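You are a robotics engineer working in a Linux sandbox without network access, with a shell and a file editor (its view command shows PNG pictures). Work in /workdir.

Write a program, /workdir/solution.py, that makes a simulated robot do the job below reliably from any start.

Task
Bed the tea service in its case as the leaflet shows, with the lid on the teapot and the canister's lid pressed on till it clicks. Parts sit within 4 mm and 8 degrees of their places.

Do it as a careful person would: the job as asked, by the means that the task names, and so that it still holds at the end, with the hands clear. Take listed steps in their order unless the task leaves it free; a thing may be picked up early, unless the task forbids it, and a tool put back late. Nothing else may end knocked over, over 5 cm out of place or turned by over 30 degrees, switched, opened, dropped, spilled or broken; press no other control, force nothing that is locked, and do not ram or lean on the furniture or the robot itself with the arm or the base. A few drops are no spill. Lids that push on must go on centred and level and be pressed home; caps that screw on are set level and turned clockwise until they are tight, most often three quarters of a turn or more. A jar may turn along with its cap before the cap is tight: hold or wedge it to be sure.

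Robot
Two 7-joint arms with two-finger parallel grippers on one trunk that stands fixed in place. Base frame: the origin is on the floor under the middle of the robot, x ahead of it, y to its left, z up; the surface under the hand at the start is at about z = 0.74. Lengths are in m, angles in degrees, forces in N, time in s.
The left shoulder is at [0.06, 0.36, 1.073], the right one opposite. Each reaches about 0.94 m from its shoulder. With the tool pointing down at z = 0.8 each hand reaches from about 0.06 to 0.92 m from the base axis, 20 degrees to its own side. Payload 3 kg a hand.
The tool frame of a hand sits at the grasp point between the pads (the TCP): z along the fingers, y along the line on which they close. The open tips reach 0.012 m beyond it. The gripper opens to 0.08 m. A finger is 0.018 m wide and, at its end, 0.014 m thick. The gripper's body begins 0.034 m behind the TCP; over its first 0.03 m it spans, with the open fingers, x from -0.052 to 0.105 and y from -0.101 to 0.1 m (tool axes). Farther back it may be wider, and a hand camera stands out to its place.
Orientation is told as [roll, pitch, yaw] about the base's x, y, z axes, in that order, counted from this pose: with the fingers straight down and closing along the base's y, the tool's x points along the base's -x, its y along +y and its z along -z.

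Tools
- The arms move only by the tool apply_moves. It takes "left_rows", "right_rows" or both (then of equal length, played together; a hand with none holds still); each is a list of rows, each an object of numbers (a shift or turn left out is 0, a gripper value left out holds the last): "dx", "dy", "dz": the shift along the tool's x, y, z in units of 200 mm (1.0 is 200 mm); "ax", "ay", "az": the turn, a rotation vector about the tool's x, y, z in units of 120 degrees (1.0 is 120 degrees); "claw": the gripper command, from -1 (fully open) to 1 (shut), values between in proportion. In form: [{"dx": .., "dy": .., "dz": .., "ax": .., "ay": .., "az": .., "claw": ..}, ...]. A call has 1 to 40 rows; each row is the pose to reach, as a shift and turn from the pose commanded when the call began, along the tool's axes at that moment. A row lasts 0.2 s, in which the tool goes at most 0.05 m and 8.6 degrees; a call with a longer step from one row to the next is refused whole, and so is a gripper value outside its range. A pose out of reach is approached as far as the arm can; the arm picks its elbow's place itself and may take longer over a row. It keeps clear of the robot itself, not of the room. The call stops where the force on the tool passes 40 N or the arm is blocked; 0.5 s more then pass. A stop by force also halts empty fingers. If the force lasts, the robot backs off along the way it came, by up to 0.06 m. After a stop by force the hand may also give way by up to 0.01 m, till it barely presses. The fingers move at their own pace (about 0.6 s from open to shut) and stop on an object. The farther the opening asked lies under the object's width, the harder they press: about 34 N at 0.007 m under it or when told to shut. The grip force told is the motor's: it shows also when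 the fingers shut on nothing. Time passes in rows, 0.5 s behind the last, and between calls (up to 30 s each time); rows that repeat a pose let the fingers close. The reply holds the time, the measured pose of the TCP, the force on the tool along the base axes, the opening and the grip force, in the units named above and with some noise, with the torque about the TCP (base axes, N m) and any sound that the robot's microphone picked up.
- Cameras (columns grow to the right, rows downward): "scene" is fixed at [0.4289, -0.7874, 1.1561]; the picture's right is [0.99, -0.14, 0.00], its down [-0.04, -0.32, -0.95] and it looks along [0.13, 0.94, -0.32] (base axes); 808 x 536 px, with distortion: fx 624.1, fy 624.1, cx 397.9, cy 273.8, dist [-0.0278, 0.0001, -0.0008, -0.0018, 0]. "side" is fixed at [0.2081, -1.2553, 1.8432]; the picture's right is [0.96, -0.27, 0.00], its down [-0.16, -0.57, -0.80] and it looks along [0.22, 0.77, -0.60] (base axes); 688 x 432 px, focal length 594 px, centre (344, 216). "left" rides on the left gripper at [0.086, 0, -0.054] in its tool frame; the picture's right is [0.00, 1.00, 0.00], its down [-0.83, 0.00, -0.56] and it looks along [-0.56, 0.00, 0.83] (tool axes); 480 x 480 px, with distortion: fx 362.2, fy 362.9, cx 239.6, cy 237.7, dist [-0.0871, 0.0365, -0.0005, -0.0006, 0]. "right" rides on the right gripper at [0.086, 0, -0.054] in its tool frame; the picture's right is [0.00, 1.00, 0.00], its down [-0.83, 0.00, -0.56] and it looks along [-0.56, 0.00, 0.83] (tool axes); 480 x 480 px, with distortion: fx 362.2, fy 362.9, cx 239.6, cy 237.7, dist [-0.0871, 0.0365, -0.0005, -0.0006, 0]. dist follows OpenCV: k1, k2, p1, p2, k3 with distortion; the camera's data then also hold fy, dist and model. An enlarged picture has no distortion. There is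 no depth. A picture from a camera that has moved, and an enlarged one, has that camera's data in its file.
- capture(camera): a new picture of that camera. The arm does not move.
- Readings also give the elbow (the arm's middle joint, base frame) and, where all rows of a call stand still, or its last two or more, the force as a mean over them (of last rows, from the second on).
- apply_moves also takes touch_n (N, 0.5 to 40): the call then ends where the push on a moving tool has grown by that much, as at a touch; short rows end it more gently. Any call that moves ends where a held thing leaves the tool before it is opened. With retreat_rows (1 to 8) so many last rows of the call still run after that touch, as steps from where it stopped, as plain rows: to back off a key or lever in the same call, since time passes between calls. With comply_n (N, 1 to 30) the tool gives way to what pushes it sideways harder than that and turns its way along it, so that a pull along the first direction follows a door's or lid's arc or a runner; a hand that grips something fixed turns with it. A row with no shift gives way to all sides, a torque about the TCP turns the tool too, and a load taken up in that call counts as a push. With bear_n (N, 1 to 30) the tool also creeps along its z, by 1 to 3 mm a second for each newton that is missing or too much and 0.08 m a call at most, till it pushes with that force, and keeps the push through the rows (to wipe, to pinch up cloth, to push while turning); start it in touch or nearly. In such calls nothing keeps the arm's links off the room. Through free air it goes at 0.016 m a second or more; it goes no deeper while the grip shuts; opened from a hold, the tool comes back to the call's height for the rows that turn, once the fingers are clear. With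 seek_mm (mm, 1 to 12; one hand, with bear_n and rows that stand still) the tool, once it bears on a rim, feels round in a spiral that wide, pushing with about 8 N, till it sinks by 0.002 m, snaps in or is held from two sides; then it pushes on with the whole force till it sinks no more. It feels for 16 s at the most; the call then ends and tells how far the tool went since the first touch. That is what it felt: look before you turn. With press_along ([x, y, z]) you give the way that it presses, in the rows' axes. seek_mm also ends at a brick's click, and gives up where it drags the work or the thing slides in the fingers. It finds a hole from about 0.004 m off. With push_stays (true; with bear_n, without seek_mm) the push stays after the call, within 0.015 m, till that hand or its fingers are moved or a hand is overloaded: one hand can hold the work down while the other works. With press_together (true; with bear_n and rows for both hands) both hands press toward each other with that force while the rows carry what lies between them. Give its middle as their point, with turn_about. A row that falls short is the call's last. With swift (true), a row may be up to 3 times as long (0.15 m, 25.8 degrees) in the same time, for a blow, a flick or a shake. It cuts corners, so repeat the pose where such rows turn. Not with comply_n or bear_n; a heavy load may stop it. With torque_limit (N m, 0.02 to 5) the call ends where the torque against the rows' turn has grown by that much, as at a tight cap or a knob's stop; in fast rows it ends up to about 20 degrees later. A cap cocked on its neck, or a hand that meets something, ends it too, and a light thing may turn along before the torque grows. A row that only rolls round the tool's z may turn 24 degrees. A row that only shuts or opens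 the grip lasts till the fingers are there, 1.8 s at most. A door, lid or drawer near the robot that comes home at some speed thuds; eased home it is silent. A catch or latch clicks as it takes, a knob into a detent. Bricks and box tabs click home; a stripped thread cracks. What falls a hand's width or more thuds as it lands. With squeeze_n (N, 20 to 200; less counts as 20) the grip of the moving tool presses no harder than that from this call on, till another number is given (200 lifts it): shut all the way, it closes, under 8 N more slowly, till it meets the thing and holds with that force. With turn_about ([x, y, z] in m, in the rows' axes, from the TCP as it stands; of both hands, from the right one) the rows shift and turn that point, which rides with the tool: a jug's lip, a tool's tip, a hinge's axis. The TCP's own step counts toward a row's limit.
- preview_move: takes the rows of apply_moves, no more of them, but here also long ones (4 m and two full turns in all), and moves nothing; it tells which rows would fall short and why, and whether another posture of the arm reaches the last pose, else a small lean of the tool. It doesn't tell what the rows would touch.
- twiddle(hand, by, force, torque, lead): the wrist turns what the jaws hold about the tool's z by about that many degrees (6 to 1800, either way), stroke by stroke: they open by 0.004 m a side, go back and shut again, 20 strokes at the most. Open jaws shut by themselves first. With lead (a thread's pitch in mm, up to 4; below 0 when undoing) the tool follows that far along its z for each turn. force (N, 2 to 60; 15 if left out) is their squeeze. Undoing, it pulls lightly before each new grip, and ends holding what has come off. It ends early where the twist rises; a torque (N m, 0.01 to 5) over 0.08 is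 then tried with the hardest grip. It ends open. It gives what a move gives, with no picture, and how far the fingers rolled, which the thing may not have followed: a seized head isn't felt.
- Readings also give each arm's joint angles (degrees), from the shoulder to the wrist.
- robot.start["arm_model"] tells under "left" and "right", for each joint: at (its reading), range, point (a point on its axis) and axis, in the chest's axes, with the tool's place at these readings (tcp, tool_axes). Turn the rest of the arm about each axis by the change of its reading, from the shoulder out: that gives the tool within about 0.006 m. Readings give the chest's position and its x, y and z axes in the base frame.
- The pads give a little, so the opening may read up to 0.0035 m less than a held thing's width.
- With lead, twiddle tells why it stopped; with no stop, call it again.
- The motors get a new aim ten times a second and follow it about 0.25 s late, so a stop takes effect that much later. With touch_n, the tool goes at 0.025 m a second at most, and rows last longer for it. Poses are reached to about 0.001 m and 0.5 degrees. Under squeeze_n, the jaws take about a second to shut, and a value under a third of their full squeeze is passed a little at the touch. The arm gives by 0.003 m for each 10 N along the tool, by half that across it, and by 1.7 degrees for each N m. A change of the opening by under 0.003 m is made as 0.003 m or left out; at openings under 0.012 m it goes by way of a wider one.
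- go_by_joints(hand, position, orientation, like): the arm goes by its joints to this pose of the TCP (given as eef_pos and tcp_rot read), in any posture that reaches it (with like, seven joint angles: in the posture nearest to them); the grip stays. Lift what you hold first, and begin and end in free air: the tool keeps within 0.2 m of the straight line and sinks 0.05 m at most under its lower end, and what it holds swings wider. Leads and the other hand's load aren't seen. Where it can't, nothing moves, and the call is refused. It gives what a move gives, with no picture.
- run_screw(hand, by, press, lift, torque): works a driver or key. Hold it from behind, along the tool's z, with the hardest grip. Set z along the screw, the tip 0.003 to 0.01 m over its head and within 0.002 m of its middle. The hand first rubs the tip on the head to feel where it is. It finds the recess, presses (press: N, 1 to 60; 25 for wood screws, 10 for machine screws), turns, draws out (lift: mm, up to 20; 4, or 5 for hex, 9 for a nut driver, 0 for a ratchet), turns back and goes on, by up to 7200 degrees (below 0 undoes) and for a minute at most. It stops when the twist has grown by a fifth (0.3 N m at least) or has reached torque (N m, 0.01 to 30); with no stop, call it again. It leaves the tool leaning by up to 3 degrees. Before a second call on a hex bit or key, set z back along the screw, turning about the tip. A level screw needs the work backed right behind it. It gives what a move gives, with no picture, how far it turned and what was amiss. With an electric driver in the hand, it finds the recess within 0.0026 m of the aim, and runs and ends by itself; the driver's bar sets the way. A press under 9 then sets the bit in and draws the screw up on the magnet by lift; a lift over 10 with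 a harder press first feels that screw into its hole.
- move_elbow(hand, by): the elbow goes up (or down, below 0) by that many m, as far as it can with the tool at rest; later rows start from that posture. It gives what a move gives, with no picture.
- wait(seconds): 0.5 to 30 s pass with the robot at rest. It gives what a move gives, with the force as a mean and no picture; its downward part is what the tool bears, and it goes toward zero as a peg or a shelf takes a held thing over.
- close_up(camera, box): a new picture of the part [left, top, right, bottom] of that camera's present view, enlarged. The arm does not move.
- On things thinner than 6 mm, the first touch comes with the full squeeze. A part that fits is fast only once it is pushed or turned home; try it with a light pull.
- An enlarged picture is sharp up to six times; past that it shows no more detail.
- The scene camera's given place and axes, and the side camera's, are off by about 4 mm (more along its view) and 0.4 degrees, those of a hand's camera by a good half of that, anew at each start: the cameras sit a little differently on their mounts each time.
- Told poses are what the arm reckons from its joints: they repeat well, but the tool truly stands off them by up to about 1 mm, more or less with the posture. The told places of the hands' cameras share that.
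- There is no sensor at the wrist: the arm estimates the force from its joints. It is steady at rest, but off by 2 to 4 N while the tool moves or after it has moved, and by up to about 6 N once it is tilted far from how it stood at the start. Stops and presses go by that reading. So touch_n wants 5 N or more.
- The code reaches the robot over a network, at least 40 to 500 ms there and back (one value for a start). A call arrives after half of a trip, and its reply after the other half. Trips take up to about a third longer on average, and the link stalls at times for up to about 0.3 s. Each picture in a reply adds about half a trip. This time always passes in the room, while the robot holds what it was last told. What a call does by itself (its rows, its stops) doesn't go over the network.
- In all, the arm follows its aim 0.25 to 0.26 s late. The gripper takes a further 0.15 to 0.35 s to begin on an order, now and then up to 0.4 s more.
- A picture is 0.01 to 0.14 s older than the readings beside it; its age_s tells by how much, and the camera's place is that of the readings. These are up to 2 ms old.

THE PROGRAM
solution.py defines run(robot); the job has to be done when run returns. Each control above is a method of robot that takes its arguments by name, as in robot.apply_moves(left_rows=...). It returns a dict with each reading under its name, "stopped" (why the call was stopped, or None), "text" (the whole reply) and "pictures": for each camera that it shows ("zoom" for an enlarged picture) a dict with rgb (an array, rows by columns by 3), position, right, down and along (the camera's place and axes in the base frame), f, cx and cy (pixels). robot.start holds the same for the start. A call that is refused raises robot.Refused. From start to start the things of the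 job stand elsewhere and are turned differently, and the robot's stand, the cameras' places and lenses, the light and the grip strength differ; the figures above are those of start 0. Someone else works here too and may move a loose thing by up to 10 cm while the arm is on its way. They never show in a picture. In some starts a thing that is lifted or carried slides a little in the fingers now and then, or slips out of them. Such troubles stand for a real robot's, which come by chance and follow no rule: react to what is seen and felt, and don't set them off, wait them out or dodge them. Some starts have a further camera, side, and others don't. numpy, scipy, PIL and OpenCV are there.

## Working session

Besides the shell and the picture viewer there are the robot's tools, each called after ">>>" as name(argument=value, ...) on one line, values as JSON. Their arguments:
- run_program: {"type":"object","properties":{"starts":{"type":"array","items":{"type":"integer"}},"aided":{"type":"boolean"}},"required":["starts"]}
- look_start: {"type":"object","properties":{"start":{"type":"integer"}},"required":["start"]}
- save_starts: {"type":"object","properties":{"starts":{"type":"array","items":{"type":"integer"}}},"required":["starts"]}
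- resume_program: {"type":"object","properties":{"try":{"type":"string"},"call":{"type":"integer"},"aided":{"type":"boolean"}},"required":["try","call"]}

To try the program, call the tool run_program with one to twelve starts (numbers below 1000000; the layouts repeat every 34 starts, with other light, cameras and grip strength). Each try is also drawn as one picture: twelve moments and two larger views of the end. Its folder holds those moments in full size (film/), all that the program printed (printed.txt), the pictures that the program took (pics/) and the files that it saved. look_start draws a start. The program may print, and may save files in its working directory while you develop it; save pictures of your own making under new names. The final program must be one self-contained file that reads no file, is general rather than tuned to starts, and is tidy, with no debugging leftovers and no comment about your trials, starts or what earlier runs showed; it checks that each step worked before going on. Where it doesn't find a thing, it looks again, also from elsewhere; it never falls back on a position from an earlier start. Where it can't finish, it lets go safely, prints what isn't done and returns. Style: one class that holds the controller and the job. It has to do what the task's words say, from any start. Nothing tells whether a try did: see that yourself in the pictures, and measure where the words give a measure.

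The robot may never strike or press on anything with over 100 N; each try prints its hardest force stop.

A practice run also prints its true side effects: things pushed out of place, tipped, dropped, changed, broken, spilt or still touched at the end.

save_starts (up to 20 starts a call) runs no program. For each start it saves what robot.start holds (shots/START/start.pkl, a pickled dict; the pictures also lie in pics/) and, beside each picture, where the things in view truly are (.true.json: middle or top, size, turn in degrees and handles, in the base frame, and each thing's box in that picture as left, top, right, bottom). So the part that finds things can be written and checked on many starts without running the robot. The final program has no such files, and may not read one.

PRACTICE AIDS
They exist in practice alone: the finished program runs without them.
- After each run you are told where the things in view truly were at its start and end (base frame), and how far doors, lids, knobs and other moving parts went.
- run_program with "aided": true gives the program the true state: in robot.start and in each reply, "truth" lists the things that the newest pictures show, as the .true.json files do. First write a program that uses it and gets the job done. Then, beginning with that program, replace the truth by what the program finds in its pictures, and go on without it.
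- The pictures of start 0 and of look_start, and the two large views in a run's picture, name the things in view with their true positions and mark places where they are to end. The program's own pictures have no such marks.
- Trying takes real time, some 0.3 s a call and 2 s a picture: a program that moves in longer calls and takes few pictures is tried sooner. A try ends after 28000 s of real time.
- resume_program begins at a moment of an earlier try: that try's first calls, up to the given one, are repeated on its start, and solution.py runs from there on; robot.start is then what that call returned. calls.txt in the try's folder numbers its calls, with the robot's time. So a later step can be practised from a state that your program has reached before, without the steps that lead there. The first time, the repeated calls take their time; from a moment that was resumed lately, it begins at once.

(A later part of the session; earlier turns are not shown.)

```bash
cd /workdir && cat src/20_vision.py src/30_finding.py
```

```text
# ---------------------------------------------------------------- pictures

def table_colour(pictures):
    """The table's colour for one camera: the commonest tint of its wide pictures."""
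    pixels = np.vstack([cv2.blur(p["rgb"], (5, 5))[:320:4, ::4].reshape(-1, 3)
                        for p in pictures]) + 4.0
    tints = np.log(pixels[:, [0, 2]] / pixels[:, [1]])
    near = np.abs(tints - (0.07, -0.14)).max(axis=1) < 0.25
    for limit in (0.06, 0.03):
        near = np.abs(tints - np.median(tints[near], axis=0)).max(axis=1) < limit
    red, blue = np.exp(np.median(tints[near], axis=0))
    return np.array([red, 1.0, blue], np.float32)


def make_view(picture, white, mount=np.eye(4)):
    """A picture balanced on the table's colour; mount corrects the camera's told pose."""
    u, _, v = np.linalg.svd(np.c_[picture["right"], picture["down"], picture["along"]])
    told = pose(picture["position"], u @ v)
    rgb = cv2.GaussianBlur((picture["rgb"].astype(np.float32) + 4) / white, (0, 0), 0.7)
    return Record(rgb=rgb, told=told, camera=told @ mount,
                  focal=np.array([picture["f"], picture.get("fy", picture["f"])]),
                  middle=np.array([picture["cx"], picture["cy"]]),
                  dist=np.array(picture.get("dist", np.zeros(5)), float),
                  hidden=np.zeros(rgb.shape[:2], np.uint8))


def project(view, points, camera=None):
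    local = place(inverse(view.camera if camera is None else camera), points)
    x, y = (np.clip(local[..., i] / np.maximum(local[..., 2], MM), -2, 2) for i in (0, 1))
    k1, k2, p1, p2, k3 = view.dist
    r = x * x + y * y
    gain = 1 + r * (k1 + r * (k2 + r * k3))
    bent = (x * gain + 2 * p1 * x * y + p2 * (r + 2 * x * x),
            y * gain + 2 * p2 * x * y + p1 * (r + 2 * y * y))
    return np.stack(bent, axis=-1) * view.focal + view.middle


def point_at(view, pixel, z, near=None):
    """Where the ray through a pixel meets the height z. A flat ray tells that poorly,
    so it is not followed far from a point that is known to be near."""
    plain = ((np.array(pixel, float) - view.middle) / view.focal).reshape(1, 1, 2)
    ray = np.r_[cv2.undistortPoints(plain, np.eye(3), view.dist)[0, 0], 1]
    ray, point = view.camera[:3, :3] @ unit(ray), view.camera[:3, 3]
    if near is not None:
        point = point + ray * np.linalg.norm(near - point)
    point = point + ray * (z - point[2]) * ray[2] / max(ray[2] ** 2, 0.1)
    return np.r_[point[:2], z]


def scale_at(view, point):
    """Pixels to a metre at this point."""
    return view.focal[0] / max(place(inverse(view.camera), point)[2], 0.03)


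def sample(image, pixels):
    pixels = pixels.astype(np.float32)
    return cv2.remap(image, pixels[..., 0], pixels[..., 1], cv2.INTER_LINEAR,
                     borderMode=cv2.BORDER_REPLICATE)


def shows(view, pixels):
    """Which of these pixels are in the picture and not hidden."""
    size = np.array(view.hidden.shape[::-1])
    index = np.clip(np.round(pixels), 0, size - 1).astype(int)
    inside = ((pixels >= 3) & (pixels <= size - 4)).all(axis=-1)
    return inside & (view.hidden[index[..., 1], index[..., 0]] == 0)


def silhouette(view, solids, margin=0):
    mask = np.zeros_like(view.hidden)
    for points in solids:
        hull = cv2.convexHull(np.round(project(view, points)).astype(np.int32))
        cv2.fillConvexPoly(mask, hull, 1)
    return cv2.dilate(mask, np.ones((2 * margin + 1,) * 2, np.uint8))


def without(view, solids):
    """The same view with these bodies masked out."""
    return Record(**{**vars(view), "hidden": view.hidden | silhouette(view, solids, 3)})


def solids_of(kind, at):
    """The convex bodies that make up a part."""
    limbs = [(middle[:, None] + block(*[(-4, 4)] * 3)).reshape(-1, 3) for middle, _ in kind.tubes]
    return [place(at, body) for body in [kind.solid] + limbs]


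def bodies(parts):
    return [body for part in parts for body in solids_of(part.kind, part.pose)]


def colours(view):
    """Masks of the colours that the things are told apart by."""
    if not hasattr(view, "colours"):
        log = np.log(cv2.GaussianBlur(view.rgb, (0, 0), 1.0))
        red, blue = log[..., 0] - log[..., 1], log[..., 2] - log[..., 1]
        reddish = red + 0.3 * blue > 0.16
        level = cv2.dilate(log[..., 1], np.ones((3, 3), np.uint8))
        yellow = (blue < -0.2) & ~reddish
        bright = np.percentile(level[yellow], 70) - 0.45 if yellow.any() else 0
        view.colours = {"red": reddish, "green": (red < -0.11) & (blue < 0.1), "yellow": yellow,
                        "white": (blue > 0.04) & (blue < 0.25) & (red > -0.14) & (red < 0.02),
                        "gold": blue < -0.4,
                        "foam": yellow & (blue < -0.45) & (log[..., 1] > bright)}
    return view.colours


# ---------------------------------------------------------------- fitting shapes to edges

def contour(pixels, solid):
    """Points along the silhouette of a convex body, and the way it runs there."""
    corners = cv2.convexHull(pixels, returnPoints=False)[:, 0]
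    corners = np.r_[corners, corners[0]]
    run = np.r_[0, np.cumsum(np.linalg.norm(np.diff(pixels[corners], axis=0), axis=1))]
    spots = (np.arange(48) + 0.5) / 48 * run[-1]
    points, ahead, behind = (
        np.c_[tuple(np.interp(spots + step, run, c) for c in solid[corners].T)]
        for step in (0, run[-1] / 200, -run[-1] / 200))
    return points, unit(ahead - behind)


def outline_edges(view, kind, at):
    """Edge points along the silhouette of a part, in the part's frame."""
    eye, lines, hulls = place(inverse(at), view.camera[:3, 3]), [], []
    for piece in kind.pieces:
        pixels = np.float32(project(view, place(at, piece)))
        points, along = contour(pixels, piece)
        outward = unit(np.cross(along, eye - points))
        outward *= np.sign(np.sum(outward * (points - piece.mean(axis=0)), axis=1))[:, None]
        lines.append((points, outward, along))
        hulls.append(cv2.convexHull(pixels))
    for (middle, radius), side in itertools.product(kind.tubes, (-1, 1)):
        along = unit(np.gradient(middle, axis=0))
        outward = side * unit(np.cross(along, eye - middle))
        lines.append((middle + outward * radius[:, None], outward, along))
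    found = []
    for number, (points, outward, along) in enumerate(lines):
        free = points[:, 2] < kind.belly
        for other, hull in enumerate(hulls):
            if other != number:
                depths = [cv2.pointPolygonTest(hull, tuple(map(float, pixel)), True)
                          for pixel in project(view, place(at, points))]
                free &= np.array(depths) < (-1.5 if other < number else 1.5)
        found.append(edge(points / MM, outward, along, kind.outline, eye - points)[free])
    return np.vstack(found)


def edges_in_view(view, kind, at):
    """The edge points that should show: their pixels, normals and contrasts."""
    edges = kind.edges
    if kind.outline is not None:
        edges = np.vstack([edges, outline_edges(view, kind, at)])
    points, outward, along, contrast, facing = np.split(edges, 5, axis=1)
    sight = unit(place(inverse(at), view.camera[:3, 3]) - points)
    pixels, beside, ahead = project(view, place(at, [points, points + outward * 0.1 * MM,
                                                     points + along * 0.1 * MM]))
    normal = unit((ahead - pixels)[:, ::-1] * (1, -1))
    normal *= np.sign(np.sum(normal * (beside - pixels), axis=1))[:, None]
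    faced = (np.sum(sight * unit(facing), axis=1) > 0.15) & (points[:, 2] > kind.sunk)
    keep = faced & shows(view, pixels)
    return Record(points=points[keep], pixels=pixels[keep], normal=normal[keep],
                  contrast=contrast[keep], share=keep.sum() / max(faced.sum(), 1))


def contrast_of(change, edges):
    """How much of the contrast that each edge point expects lies in these changes of colour."""
    either = 0.7 * np.linalg.norm(change - 0.4 * change.mean(axis=2, keepdims=True), axis=2)
    return np.where(edges.contrast.any(axis=1)[:, None],
                    np.einsum("psc,pc->ps", change, edges.contrast), either)


def seek_edges(view, edges, span):
    """How far along its normal each edge point really lies, and how strong it is there."""
    steps = np.arange(-round(span) - 2, round(span) + 2.1, 0.5)
    tangent = edges.normal[:, None, ::-1] * (1, -1)
    pixels = edges.pixels[:, None] + steps[:, None] * edges.normal[:, None]
    rgb = sum(sample(view.rgb, pixels + side * tangent) for side in (-1, 0, 1))
    slope = contrast_of((rgb[:, 4:] - rgb[:, :-4]) / rgb.mean(axis=(1, 2))[:, None, None], edges)
    steps = steps[2:-2]
    peak = (slope[:, 1:-1] >= slope[:, 2:]) & (slope[:, 1:-1] >= slope[:, :-2])
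    liking = peak * slope[:, 1:-1] / (1 + (steps[1:-1] / span) ** 2)
    best, rows = liking.argmax(axis=1) + 1, np.arange(len(slope))
    before, strength, after = (slope[rows, best + i] for i in (-1, 0, 1))
    between = 0.25 * (after - before) / np.maximum(2 * strength - before - after, 1e-6)
    return steps[best] + np.clip(between, -0.5, 0.5), strength * (liking.max(axis=1) > 0)


def nudged(at, change, axes, pivot):
    """A pose shifted (mm) and turned (degrees) along the given axes about a point."""
    about = pose(pivot + axes @ change[:3] * MM, turn(axes @ change[3:]))
    return about @ shifted(at, -pivot)


def fit(view, kind, guess, spread, span=4 * MM, axes=np.eye(3)):
    """Fits a shape to the picture. spread tells how far the guess may be off in each of
    its six freedoms; quality is the share of the shape's edges that are then met."""
    pivot = place(guess, kind.grip * UP)
    scale = scale_at(view, pivot)
    change, at = np.zeros(6), guess
    fine = max(0.5 * MM * scale, 1.3)
    for reach in np.r_[np.geomspace(max(span * scale, 2 * fine), 2 * fine, 5), 2 * fine]:
        edges = edges_in_view(view, kind, at)
        if len(edges.points) < 12:
            return Record(pose=guess, quality=0.0, support=0.0, share=0.0)
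        offset, strength = seek_edges(view, edges, reach)
        trust = np.clip(strength / 0.08, 0, 1) * (strength > 0.02)
        moved = project(view, [place(nudged(guess, change + 0.01 * step, axes, pivot), edges.points)
                               for step in np.eye(6)])
        slopes = np.sum((moved - edges.pixels) * edges.normal, axis=2).T / 0.01
        miss, noise = offset, max(reach / 3, 0.5 * fine)
        for loosely in (3, 1.5, 1, 1):
            weight = trust / (1 + (miss / (noise * loosely)) ** 2) ** 2 / (3 * noise) ** 2
            stiff = 1 / np.square(spread)
            step = np.linalg.solve(slopes.T * weight @ slopes + np.diag(stiff),
                                   slopes.T @ (weight * offset) - stiff * change)
            miss = offset - slopes @ step
        change = change + step
        at = nudged(guess, change, axes, pivot)
    met = trust * (np.abs(miss) < fine)
    good = met > 0.5
    return Record(pose=at, quality=float(met.mean()), support=met.sum(), share=edges.share,
                  points=edges.points[good], normal=edges.normal[good],
                  pixels=(edges.pixels + offset[:, None] * edges.normal)[good])


def slide(view, kind, guess, reach):
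    """Slides a shape over the picture, level and within reach, to where it fits best."""
    edges = edges_in_view(view, kind, guess)
    if len(edges.points) < 12:
        return -1.0, guess
    top = place(guess, kind.solid.mean(axis=0))
    scale = scale_at(view, top)
    step = max(min(reach / 8, 1.2 * MM) * scale, 1.0)
    line_up = np.arange(-round(reach * scale / step), round(reach * scale / step) + 1) * step
    shifts = np.array(list(itertools.product(line_up, line_up)))
    outer, inner = (sample(view.rgb, (edges.pixels + side * step * edges.normal)[:, None] + shifts)
                    for side in (1.2, -1.2))
    change = contrast_of((outer - inner) / (outer + inner).mean(axis=2, keepdims=True), edges)
    scores = np.clip(change / 0.08, -1, 1).mean(axis=0)
    found = point_at(view, project(view, top) + shifts[scores.argmax()], top[2], top)
    return float(scores.max()), shifted(guess, found - top)



# ---------------------------------------------------------------- finding things

CELL = 4 * MM
MAP = np.mgrid[0.15:1.25:CELL, -0.65:0.75:CELL].transpose(1, 2, 0)


def top_map(views, colour, z):
    """The plane at height z from above: 1 where the colour shows, -1 where not, 0 if unseen."""
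    total, seen = 0, 0
    for view in views:
        pixels = project(view, np.dstack([MAP, np.full(MAP.shape[:2], z)]))
        shown = shows(view, pixels)
        total = total + shown * (2 * sample(np.float32(colours(view)[colour]), pixels) - 1)
        seen = seen + shown
    return np.float32(total / np.maximum(seen, 1))


def search(views, kind, yaws):
    """Where on the table a large thing's pattern of colour fits best, and how well (to 1)."""
    maps = {z: top_map(views, kind.colour, TABLE + z) for z in set(kind.marks[:, 2])}
    weights = np.where(kind.marked, 0.5 / kind.marked.sum(), -0.5 / (~kind.marked).sum())
    half = math.ceil(np.linalg.norm(kind.marks[:, :2], axis=1).max() / CELL)
    found = []
    for yaw in yaws:
        cells = np.round(place(upright(0, 0, 0, yaw), kind.marks)[:, :2] / CELL).astype(int) + half
        scores = 0
        for z, plane in maps.items():
            kernel, level = np.zeros((2 * half + 1,) * 2, np.float32), kind.marks[:, 2] == z
            np.add.at(kernel, tuple(cells[level].T), weights[level])
            scores = scores + cv2.filter2D(plane, -1, kernel, borderType=cv2.BORDER_CONSTANT)
        best = np.unravel_index(scores.argmax(), scores.shape)
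        found.append((float(scores[best]), upright(*MAP[best], TABLE, yaw)))
    return max(found, key=lambda pair: pair[0])


def fit_limbs(view, kind, at):
    """Turns a part till its limbs cover the colour that shows beside its body.
    Also gives by how much this fits better than the other way round."""
    beside = (silhouette(view, [place(at, kind.solid)], 2) | view.hidden) == 0
    beside &= silhouette(view, [place(at, lathe([(56, 0), (56, kind.height / MM)]))]) > 0
    seen, scale = colours(view)[kind.colour] & beside, scale_at(view, place(at, kind.grip * UP))
    yaws, scores = np.arange(-180, 180, 3), []
    for yaw in yaws:
        drawn = np.zeros_like(view.hidden)
        for middle, radius in kind.tubes:
            pixels = np.int32(np.round(project(view, place(at @ upright(0, 0, 0, yaw), middle))))
            cv2.polylines(drawn, [pixels], False, 1, math.ceil(2 * radius.mean() * scale))
        drawn = (drawn > 0) & beside
        scores.append((drawn & seen).sum() / max((drawn | seen).sum(), 1))
    if max(scores) < 0.3:
        return at, 0
    best = np.argmax(scores + 0.08 * (np.abs(yaws) < 20))
    lead = scores[best] - np.max(np.array(scores)[np.abs(wrap(yaws - yaws[best])) > 90])
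    return at @ upright(0, 0, 0, yaws[best]), lead


def fit_standing(view, kind, guess, reach, yaws=(0,)):
    """Fits a part that stands within reach of a guess, turned from it by one of these yaws."""
    slid = [slide(view, kind, guess @ upright(0, 0, 0, yaw), reach) for yaw in yaws]
    guess, lead = max(slid, key=lambda pair: pair[0])[1], 0
    if kind.tubes:
        guess, lead = fit_limbs(view, kind, guess)
    lean = 4 if kind.tilt % 180 else 0.5
    found = fit(view, kind, guess, (5, 5, 1, lean, lean, 8 if kind.period else 0.01), 3 * MM)
    height = kind.grip if kind.tilt else kind.height
    top = place(found.pose, height * UP)
    x, y, _ = point_at(view, project(view, top), guess[2, 3] + height, top)
    found.pose, found.lead = upright(x, y, guess[2, 3], yaw_of(found.pose)), lead
    return found


def likeness(view, kind, found):
    """How well a fitted part shows, by its edges and by its colour (to 1)."""
    inside = (silhouette(view, [place(found.pose, kind.solid)]) > 0) & (view.hidden == 0)
    coloured = (colours(view)[kind.colour] & inside).sum() / max(inside.sum(), 1)
    return found.quality * min(1, coloured / kind.tint) ** 2 * min(1, found.share / 0.8) ** 2


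def spot_parts(view, name, kinds):
    """Where a part with one of these shapes may stand in this view, and how well it fits there."""
    mask = np.uint8(colours(view)[kinds[0].colour] & (view.hidden == 0))
    mask = cv2.morphologyEx(mask, cv2.MORPH_CLOSE, np.ones((5, 5), np.uint8))
    count, blobs, stats, middles = cv2.connectedComponentsWithStats(mask)
    for blob, kind in itertools.product(range(1, count), kinds):
        x, y, z = point_at(view, middles[blob], TABLE + 0.6 * kind.height)
        size = math.sqrt(stats[blob, cv2.CC_STAT_AREA]) / scale_at(view, (x, y, z))
        if 12 * MM < size < 80 * MM and 0.15 < x < 1.05:
            yaws = range(0, kind.period or 1, 12)
            found = fit_standing(view, kind, upright(x, y, TABLE), 22 * MM, yaws)
            explained = silhouette(view, solids_of(kind, found.pose), 2)[blobs == blob].mean()
            yield Record(name=name, kind=kind, pose=found.pose,
                         score=likeness(view, kind, found) * explained)


def agreement(views, part):
    """How many edge points speak for a part, less those against it, in the views that show it."""
    fits = [(view, fit_standing(view, part.kind, part.pose, 4 * MM)) for view in views]
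    votes = [(likeness(view, part.kind, found) - 0.5) * found.support / found.quality
             for view, found in fits if found.share > 0.6 and found.quality]
    return sum(votes) / max(len(votes), 1)


def fit_mount(sightings, case):
    """The camera's true place on its hand, and the case's, from fits in several views."""
    def poses(values):
        return (pose(values[:3] * MM, turn(values[3:6])),
                case @ upright(values[6] * MM, values[7] * MM, 0, values[8]))

    def misses(values):
        mount, at = poses(values)
        return np.concatenate([values[:6] / (3, 3, 3, 0.3, 0.3, 0.3)] + [
            np.sum((project(view, place(at, found.points), view.told @ mount) - found.pixels)
                   * found.normal, axis=1) * math.sqrt(30 / len(found.points))
            for view, found in sightings])

    values = least_squares(misses, np.zeros(9), diff_step=None, method="lm").x
    return *poses(values), float(np.sqrt(np.sum(misses(values)[6:] ** 2) / 30 / len(sightings)))


def best_fit(fits):
    return max(fits, key=lambda found: found.support)


def fit_held(view, kind, tool, inside):
    """Fits a part in the fingers, where it may have shifted, sunk or (less likely) swung."""
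    guess, axes, yaw = tool @ inside, tool[:3, :3], 2 if kind.period else 0.01
    best = best_fit(fit(view, kind, start, (2, 2, 1.2, 0.5, 1, yaw), 1.5 * MM, axes)
                    for start in (guess, slide(view, kind, guess, 3.5 * MM)[1]))
    if best.quality > 0.85:
        return best
    to_beat = 1.25 * best.support
    for swung, sunk in itertools.product((0, -10, 10), (-3, 0, 3, 6, 10)):
        start = nudged(guess, np.array([0, 0, sunk, 0, swung, 0]), axes, place(tool, 4 * MM * UP))
        found = fit(view, kind, slide(view, kind, start, 7 * MM)[1],
                    (2, 2, 2, 1, 5 if swung else 1, yaw), 1.5 * MM, axes)
        support = found.support * (0.8 if swung else 1)
        off_middle = place(inverse(tool) @ found.pose, (kind.grip - 7 * MM) * UP)[1]
        if support > to_beat and found.quality > 0.6 and abs(off_middle) < 2.5 * MM:
            best, to_beat = found, support
    return best
```

```bash
cd /workdir && cat src/40_hands.py && sed -n 1,340p src/50_job.py
```

```text
# ---------------------------------------------------------------- the arms and hands

SIDES = {"left": 1, "right": -1}
DOWN = np.diag([-1.0, 1.0, -1.0])
EYE = np.array([86, 0, -54]) * MM
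SIGHT = np.array([-0.5623, 0, 0.827])
TIP = 12.2 * MM
OPEN = 0.08
PITCHES = (0, 10, 20, 30, -8, -16, -24, -30)
UNTWISTED = [-25, -20, -18, 146, -8, 54, -40]


def fingers(tool, opening):
    """The convex bodies that make up the two fingers."""
    pieces = []
    for side in (-1, 1):
        y = side * opening / 2 / MM
        pieces += [block((-9.5, 9.5), (y, y + side * 15), (-9, 12.2)),
                   np.vstack([block((-10, 10), (y + side * 6, y + side * 15), (-6,)),
                              block((-11, 11), (y + side * 11, y + side * 28), (-30, -45))])]
    return [place(tool, body) for body in pieces]


def hand_points(opening):
    """Points on those faces of a hand that may meet things, in the tool's frame."""
    y = opening / 2 / MM
    half = np.vstack([block((-9, 0, 9), (y, y + 7, y + 14), (12.2,)),
                      block((-10, 0, 10), (y + 15,), (-6,)), block((-11, 0, 11), (y + 28,), (-30,)),
                      block((-20, 0, 20), range(0, 101, 10), (-34,)),
                      block((-32, 32), range(0, 101, 20), (-60,)),
                      block((-52,), (0, 20), (-60, -110)), block((98,), (0, 13), (-46,)),
                      block((78,), (0, 13), (-58,)), block((114,), (0, 13), (-66,)),
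                      circle(55, -130, 12) * MM, circle(55, -210, 12) * MM])
    return np.vstack([half, half * (1, -1, 1)])


def column_gap(points, columns):
    """The least distance from points to upright cylinders (x, y, radius, top)."""
    level = np.linalg.norm(points[:, None, :2] - columns[:, :2], axis=2) - columns[:, 2]
    return np.maximum(level, points[:, None, 2] - columns[:, 3]).min()


def tool_at(position, yaw, roll=0.0, pitch=0.0):
    """A tool pose whose camera looks along yaw; a pitch above 0 raises the camera."""
    return pose(position, turn(yaw * UP) @ turn((roll, pitch, 0)) @ DOWN)


def looking_at(point, distance, yaw, pitch):
    tool = tool_at(point, yaw, 0, pitch)
    return shifted(tool, -tool[:3, :3] @ (EYE + SIGHT * distance))


def shoulder(hand):
    return np.array([0.06, 0.36 * SIDES[hand], 1.073])


def to_polar(hand, tool):
    """Radius and bearing from the shoulder, height, the wrist's twist, roll and pitch."""
    x, y, _ = tool[:3, 3] - shoulder(hand)
    bearing, axes = math.degrees(math.atan2(y, x)), tool[:3, :3] @ DOWN
    yaw = yaw_of(axes)
    roll, pitch, _ = Rotation.from_matrix(turn(-yaw * UP) @ axes).as_rotvec(degrees=True)
    twist = wrap(yaw - bearing + 45 * SIDES[hand])
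    return np.array([math.hypot(x, y), bearing, tool[2, 3], twist, roll, pitch])


def from_polar(hand, values):
    radius, bearing, z, twist, roll, pitch = values
    x, y, _ = shoulder(hand) + turn(bearing * UP)[:, 0] * radius
    return tool_at((x, y, z), twist + bearing - 45 * SIDES[hand], roll, pitch)


def stretch(hand, tool):
    """The distance from the shoulder to the wrist."""
    back = -tool[:3, 2]
    flange = tool[:3, 3] + 0.207 * back - shoulder(hand)
    return float(np.linalg.norm(flange - 0.088 * unit(flange - back * (flange @ back))))


def reaches(hand, tool):
    return 0.225 < stretch(hand, tool) < 0.711 and abs(to_polar(hand, tool)[3]) < 150


def straight(start, end, step):
    """Poses along a straight line, no farther apart than a step or than 8 degrees."""
    length = np.linalg.norm((end - start)[:3, 3])
    count = math.ceil(max(length / step, angle_between(start, end) / 8, 1))
    return [between(start, end, row / count) for row in range(1, count + 1)]


def swing(hand, start, end, step):
    """Poses along an arc about the shoulder, between two polar poses."""
    coarse = [from_polar(hand, values) for values in np.linspace(start, end, 9)]
    rows = max(max(np.linalg.norm(b[:3, 3] - a[:3, 3]) / step, angle_between(a, b) / 8)
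               for a, b in zip(coarse, coarse[1:]))
    return [from_polar(hand, values)
            for values in np.linspace(start, end, math.ceil(8 * rows) + 1)[1:]]


def as_row(step):
    """A row of apply_moves from a pose in the tool's frame."""
    values = np.r_[step[:3, 3] / 0.2, Rotation.from_matrix(step[:3, :3]).as_rotvec(degrees=True) / 120]
    return dict(zip(("dx", "dy", "dz", "ax", "ay", "az"), values.tolist()))


def righting_pitch(kind, inside):
    """The hand's pitch at which a fallen part, held like this, would be upright."""
    x, _, z = inside[:3, :3] @ turn((0, -kind.tilt, 0)) @ UP
    return math.degrees(math.atan2(x, -z)) % 360


def grips_of(kind):
    """The ways to hold a part: the tool's pose in the part's frame, and its lean."""
    rolls = (0, -6, 6, -11, 11) if kind.period else (0,)
    for heading, roll, pitch in itertools.product(kind.headings, rolls, PITCHES):
        grip = tool_at(kind.grip * UP, heading, roll, pitch)
        dip = -place(grip, block((-9, 9), (0,), (TIP / MM,)))[:, 2].min() + kind.grip - TIP
        yield shifted(grip, dip * UP), math.hypot(roll, max(pitch, -1.8 * pitch))


# ---------------------------------------------------------------- the job

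CARRY = 85 * MM
TOUCH = 7.0
LOOKOUTS = [("left", 0.5, 0.33), ("left", 0.8, 0.3), ("right", 0.8, -0.15), ("right", 0.5, -0.2),
            ("right", 0.45, 0.0), ("right", 0.75, -0.4), ("left", 0.75, 0.1), ("left", 0.7, 0.55),
            ("left", 0.4, 0.5), ("right", 0.4, -0.4)]


class TeaPacker:
    """Drives the two arms and beds the tea service with them.

    A LookupError means that something is not as it was thought to be; the step is then
    taken up again from what can be seen. A RuntimeError ends the job.
    """

    def __init__(self, robot):
        self.robot = robot
        self.reading = robot.start
        self.aim = {hand: self.tool(hand) for hand in SIDES}
        self.mount = {hand: np.eye(4) for hand in SIDES}
        self.wide = {hand: [robot.start["pictures"][hand]] for hand in SIDES}
        self.white = {}
        self.active = self.case = self.leaflet = self.held = self.last_seen = None
        self.case_known = self.clicked = False
        self.surveys = 0
        self.loose = []
        self.bedded = {}
        self.upset = set()
        self.unconfirmed = set()

    # ------------------------------------------------------------ moving

    def tool(self, hand):
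        axes = Rotation.from_euler("xyz", self.reading[hand + "_tcp_rot"], degrees=True)
        return pose(self.reading[hand + "_eef_pos"], axes.as_matrix() @ DOWN)

    def opening(self, hand):
        return self.reading[hand + "_gripper_width"]

    def play(self, hand, path, opening=None, **limits):
        """Moves along these poses; False where the arm was stopped or fell short."""
        claw = {} if opening is None else {"claw": 1 - 2 * min(opening / OPEN, 1)}
        halted = False
        while path and not halted:
            start = self.aim[hand]
            count = 40 if all(angle_between(start, p) < 165 for p in path[:40]) else 20
            piece, path = path[:count], path[count:]
            rows = [{**as_row(inverse(start) @ p), **claw} for p in piece]
            self.reading = self.robot.apply_moves(**{hand + "_rows": rows}, **limits)
            self.clicked |= "snap" in self.reading["text"]
            halted = bool(self.reading["stopped"]) or "out of reach" in self.reading["text"]
            tool = self.tool(hand)
            miss = np.linalg.norm((tool - piece[-1])[:3, 3])
            if halted or "bear_n" in limits or (miss > 10 * MM and not limits):
                self.aim[hand] = tool
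            else:
                self.aim[hand] = between(piece[-1], tool, 0.35 if miss < 2.5 * MM else 0)
            self.check_grip()
        return not halted

    def check_grip(self):
        part = self.held
        if part and ("left the tool" in self.reading["text"]
                     or self.opening(part.hand) < 0.6 * part.kind.width):
            self.held = None
            self.lose(part, self.tool(part.hand), "slipped out of the fingers")

    def move(self, hand, goal, step=0.04, **limits):
        return self.play(hand, straight(self.aim[hand], goal, step), **limits)

    def set_fingers(self, hand, opening):
        return self.play(hand, [self.aim[hand]], opening)

    def open_fingers(self, hand, opening):
        """Opens the fingers, easing off a little each time that something stops them."""
        for _ in range(5):
            if self.set_fingers(hand, opening) and self.opening(hand) > opening - 3 * MM:
                return
            self.move(hand, shifted(self.aim[hand], 1.5 * MM * UP))
        raise RuntimeError(f"the {hand} fingers do not open")

    def lift(self, hand, height=CARRY):
        """Raises the hand till it and its load are this far over the table."""
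        points = hand_points(self.opening(hand))
        if self.held and self.held.hand == hand:
            points = np.vstack([points, *solids_of(self.held.kind, self.held.pose)])
        rise = TABLE + height - place(self.aim[hand], points)[:, 2].min()
        if rise > 2 * MM:
            self.move(hand, shifted(self.aim[hand], rise * UP), 0.025)

    def travel(self, hand, goal, opening=None):
        """Takes the other hand out of the way, and this one to a pose in free air."""
        for other in set(SIDES) - {hand}:
            self.park(other)
        self.active = hand
        if abs(self.reading[hand + "_joint angles"][0]) > 80 and not self.held:
            self.untwist(hand)
        for height in (CARRY, 2 * CARRY):
            self.lift(hand, height)
            self.swing_to(hand, goal, opening)
            if apart(self.aim[hand], goal) < 6 * MM and angle_between(self.aim[hand], goal) < 4:
                return
        raise LookupError(f"the {hand} hand did not get there")

    def swing_to(self, hand, goal, opening=None):
        """Swings the hand about its shoulder, drawing it in on the way if that is needed."""
        start, end = to_polar(hand, self.aim[hand]), to_polar(hand, goal)
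        routes = []
        for limit in (1.0, 0.7, 0.55):
            near = [np.r_[min(values[0], limit), values[1:]] for values in (start, end)]
            stops = [start, *near, end]
            path = [p for a, b in zip(stops, stops[1:]) for p in swing(hand, a, b, 0.04)]
            margin = min((min(self.leaflet_gap(place(p, hand_points(OPEN))) - 15 * MM,
                              0.714 - stretch(hand, p), 0) for p in path[1:-1]), default=0)
            routes.append((margin, path))
        self.play(hand, max(routes, key=lambda route: route[0])[1] + [goal], opening)

    def park(self, hand):
        rest = from_polar(hand, (0.42, 42 * SIDES[hand], 1.03, 0, 0, 0))
        if apart(self.aim[hand], rest) > 0.02:
            self.lift(hand, 0.12)
            self.swing_to(hand, rest)

    def untwist(self, hand):
        """Brings an arm whose shoulder has wound itself up back to its usual posture."""
        self.park(hand)
        self.reading = self.robot.go_by_joints(
            hand=hand, position=list(self.reading[hand + "_eef_pos"]),
            orientation=list(self.reading[hand + "_tcp_rot"]), like=UNTWISTED)
        self.aim[hand] = self.tool(hand)

    # ------------------------------------------------------------ looking

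    def look(self, hand, wide=False):
        picture = self.robot.capture(camera=hand)["pictures"][hand]
        if wide:
            self.wide[hand].append(picture)
            self.white[hand] = table_colour(self.wide[hand])
        view = make_view(picture, self.white[hand], self.mount[hand])
        return without(view, fingers(self.tool(hand), self.opening(hand)))

    def viewpoints(self, hand, point, distance, pitches):
        """The tool's poses from which this hand can look down at a point, with their yaws."""
        for yaw, pitch in itertools.product(range(0, 360, 15), pitches):
            tool = looking_at(point, distance, yaw, pitch)
            points = place(tool, hand_points(OPEN))
            if reaches(hand, tool) and self.leaflet_gap(points) > 0.03 and points[:, 0].max() < 0.95:
                yield yaw, tool

    def views_of(self, point, distance, yaws):
        """Looks down at a point along each of these yaws in turn, as nearly as a hand can."""
        options = [(hand, yaw, tool) for hand in SIDES
                   for yaw, tool in self.viewpoints(hand, point, distance, (10, -5, 25))]
        for wish in yaws if options else ():
            hand, _, tool = min(options, key=lambda option: abs(wrap(option[1] - wish))
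                                + 40 * (option[0] != self.active))
            self.travel(hand, tool, OPEN)
            yield self.look(hand)

    def bedded_parts(self, but=None):
        return [Record(kind=SHAPES[STEPS[step][0]], pose=self.case @ at)
                for step, at in self.bedded.items() if step != but]

    def missing(self):
        """The names of the parts that are neither bedded nor known to lie somewhere."""
        names = [name for step, (name, _, _) in enumerate(STEPS) if step not in self.bedded]
        for part in self.loose:
            names.remove(part.name)
        return names

    def forget(self, part):
        self.loose = [other for other in self.loose if other is not part]

    def lose_track(self, part, last_seen):
        self.forget(part)
        self.upset.add(part.name)
        self.last_seen = np.r_[last_seen[:2, 3], TABLE]

    def lose(self, part, last_seen, why):
        self.lose_track(part, last_seen)
        raise LookupError(f"the {part.name} {why}")

    def survey(self):
        """Looks over the table from above until everything is found."""
        views, self.last_seen = [], None
        self.surveys += 1
        for hand, x, y in LOOKOUTS:
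            self.travel(hand, looking_at((x, y, TABLE), 0.46, 0, 25 if x < 0.6 else 15), OPEN)
            views.append(self.look(hand, wide=True))
            if len(views) >= 4 and self.take_stock(views):
                break
        if self.case is None:
            raise RuntimeError("the case was not found")
        self.upset.update(self.missing())
        self.note_parts(views)
        if not self.case_known:
            self.case_known = any([self.calibrate(hand) for hand in reversed(SIDES)])

    def take_stock(self, views):
        """Finds the case, the leaflet and the parts in these views; False if any is missing."""
        if not self.case_known:
            score, case = search(views, CASE, range(0, 360, 3))
            if score < 0.45:
                return False
            self.case = case
        bare = [without(view, [place(self.case, CASE.solid)] + bodies(self.bedded_parts()))
                for view in views]
        score, leaflet = search(bare, LEAFLET, range(-135, -44, 3))
        if score > 0.25:
            self.leaflet = leaflet
        self.loose = []
        self.note_parts(views)
        return not self.missing()

    def look_again(self):
        """Looks from several sides round the place where a part was lost."""
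        point, self.last_seen = self.last_seen, None
        bearing = to_polar(self.active, pose(point))[1]
        known, views = self.loose, []
        for view in self.views_of(point, 0.36, bearing + np.array([0, -70, 70])):
            self.loose = list(known)
            views.append(view)
            self.note_parts(views)
            if not self.missing() and all(part.score > 0.7 and not part.kind.tilt
                                          for part in self.loose[len(known):]):
                return

    def note_parts(self, views):
        """Adds the missing parts that these views show to the loose ones."""
        masked = bodies(self.bedded_parts() + self.loose) + [place(self.case, CASE.solid)]
        if self.leaflet is not None:
            masked.append(place(self.leaflet, LEAFLET.solid))
        views, spotted = [without(view, masked) for view in views], []
        for view, name in itertools.product(views, sorted(set(self.missing()))):
            kinds = [SHAPES[name]] + (FALLEN[name] if name in self.upset else [])
            spotted += [part for part in spot_parts(view, name, kinds) if part.score > 0.42]
        spotted.sort(key=lambda part: agreement(views, part) if self.upset else part.score)
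        for part in reversed(spotted):
            free = all(apart(part.pose, other.pose) > 32 * MM for other in self.loose)
            if free and part.name in self.missing():
                self.loose.append(part)

    def calibrate(self, hand):
        """Measures the case from three sides, and so how the camera sits on the hand."""
        options = [tool for x in (-0.06, 0, 0.06) for distance in (0.23, 0.3) for _, tool in
                   self.viewpoints(hand, place(self.case, (x, 0, FOAM * MM)), distance, [0])]
        options.sort(key=lambda tool: to_polar(hand, tool)[3])
        sightings = []
        for share in (0.15, 0.5, 0.85) if options else ():
            self.travel(hand, options[int(share * len(options))], OPEN)
            view = without(self.look(hand), bodies(self.loose + self.bedded_parts()))
            found = fit(view, CASE, slide(view, CASE, self.case, 10 * MM)[1], (6, 6, 4, 0.5, 0.5, 3))
            if found.quality > 0.6:
                sightings.append((view, found))
        if not sightings:
            return False
        mount, case, miss = fit_mount(sightings, self.case)
        if miss < 2:
            self.mount[hand], self.case = mount, case
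        return miss < 2

    def follow_case(self, view):
        """Measures the case again, if enough of it shows."""
        view = without(view, bodies(self.bedded_parts() + self.loose))
        found = fit(view, CASE, self.case, (2, 2, 1, 0.1, 0.1, 0.5), 3 * MM)
        if found.quality < 0.6:
            guess = slide(view, CASE, self.case, 12 * MM)[1]
            found = best_fit([found, fit(view, CASE, guess, (4, 4, 1, 0.1, 0.1, 3))])
        if found.quality > 0.6:
            self.case = upright(*found.pose[:2, 3], TABLE, yaw_of(found.pose))
        elif found.share > 0.1:
            self.case_known = False
            raise LookupError("the case is not where it was")

    def single_out(self, part, view):
        """The view without the other loose parts that have this one's colour."""
        return without(view, bodies(other for other in self.loose if other is not part
                                    and other.kind.colour == part.kind.colour))

    def read_heading(self, part):
        """Tells the teapot's spout from its handle, looking at it from the side."""
        sides = sorted((wrap(yaw_of(part.pose) + side) for side in (90, -90)), key=abs)
        for view in self.views_of(place(part.pose, 20 * MM * UP), 0.25, [*sides, sides[0] / 2]):
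            view = self.single_out(part, view)
            found = fit_standing(view, part.kind, part.pose, 20 * MM)
            if likeness(view, part.kind, found) > 0.45 and found.lead > 0.12:
                part.pose = found.pose
                return
        self.lose(part, part.pose, "is not where it was")

    def follow_part(self, hand, part, reach):
        """Measures a loose part again."""
        view = self.single_out(part, self.look(hand))
        found = fit_standing(view, part.kind, part.pose, reach)
        if likeness(view, part.kind, found) < 0.35 and found.quality < 0.65:
            self.lose(part, part.pose, "is not where it was")
        part.pose = found.pose

    def follow_held(self):
        """Measures how the held part sits in the fingers, and gives the view past it."""
        part = self.held
        view, tool = self.look(part.hand), self.tool(part.hand)
        found = fit_held(view, part.kind, tool, part.pose)
        if found.quality > 0.5:
            part.pose = inverse(tool) @ found.pose
        else:
            self.set_fingers(part.hand, 0)
        return without(view, solids_of(part.kind, tool @ part.pose))

    def follow_bedded(self, view, step):
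        """Measures a bedded part again; False unless it is seen to sit as it should."""
        kind, seat = SHAPES[STEPS[step][0]], self.seat(step)
        guess = upright(*seat[:3, 3], yaw_of(self.case @ self.bedded[step]))
        shown = Record(**{**vars(kind), "sunk": TABLE + FOAM * MM - seat[2, 3]})
        found = fit(view, shown, guess, (1.5, 1.5, 1.5, 2, 2, 4 if kind.period else 0.01), 3 * MM)
        off = place(found.pose, kind.height / 2 * UP) - place(seat, kind.height / 2 * UP)
        askew = kind.period and abs(wrap(yaw_of(inverse(seat) @ found.pose), kind.period))
        sits = (found.quality > 0.5 and found.share > 0.4 and np.linalg.norm(off) < 3.5 * MM
                and max(tilt_of(found.pose), askew) < 6)
        if sits:
            self.bedded[step] = inverse(self.case) @ found.pose
        return sits

    # ------------------------------------------------------------ planning

    def leaflet_gap(self, points):
        if self.leaflet is None:
            return 1.0
        x, y, z = place(inverse(self.leaflet), points).T
        return np.max([np.abs(x) - 0.21, z - 0.265, 0.5 * z - 0.866 * y], axis=0).min()

    def case_gap(self, points):
        x, y, z = place(inverse(self.case), points).T
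        return np.max([np.abs(x) - 0.145, np.abs(y) - 0.09, z - WALL * MM], axis=0).min()

    def columns(self, but=None):
        """Upright cylinders (x, y, radius, top) that cover the parts."""
```

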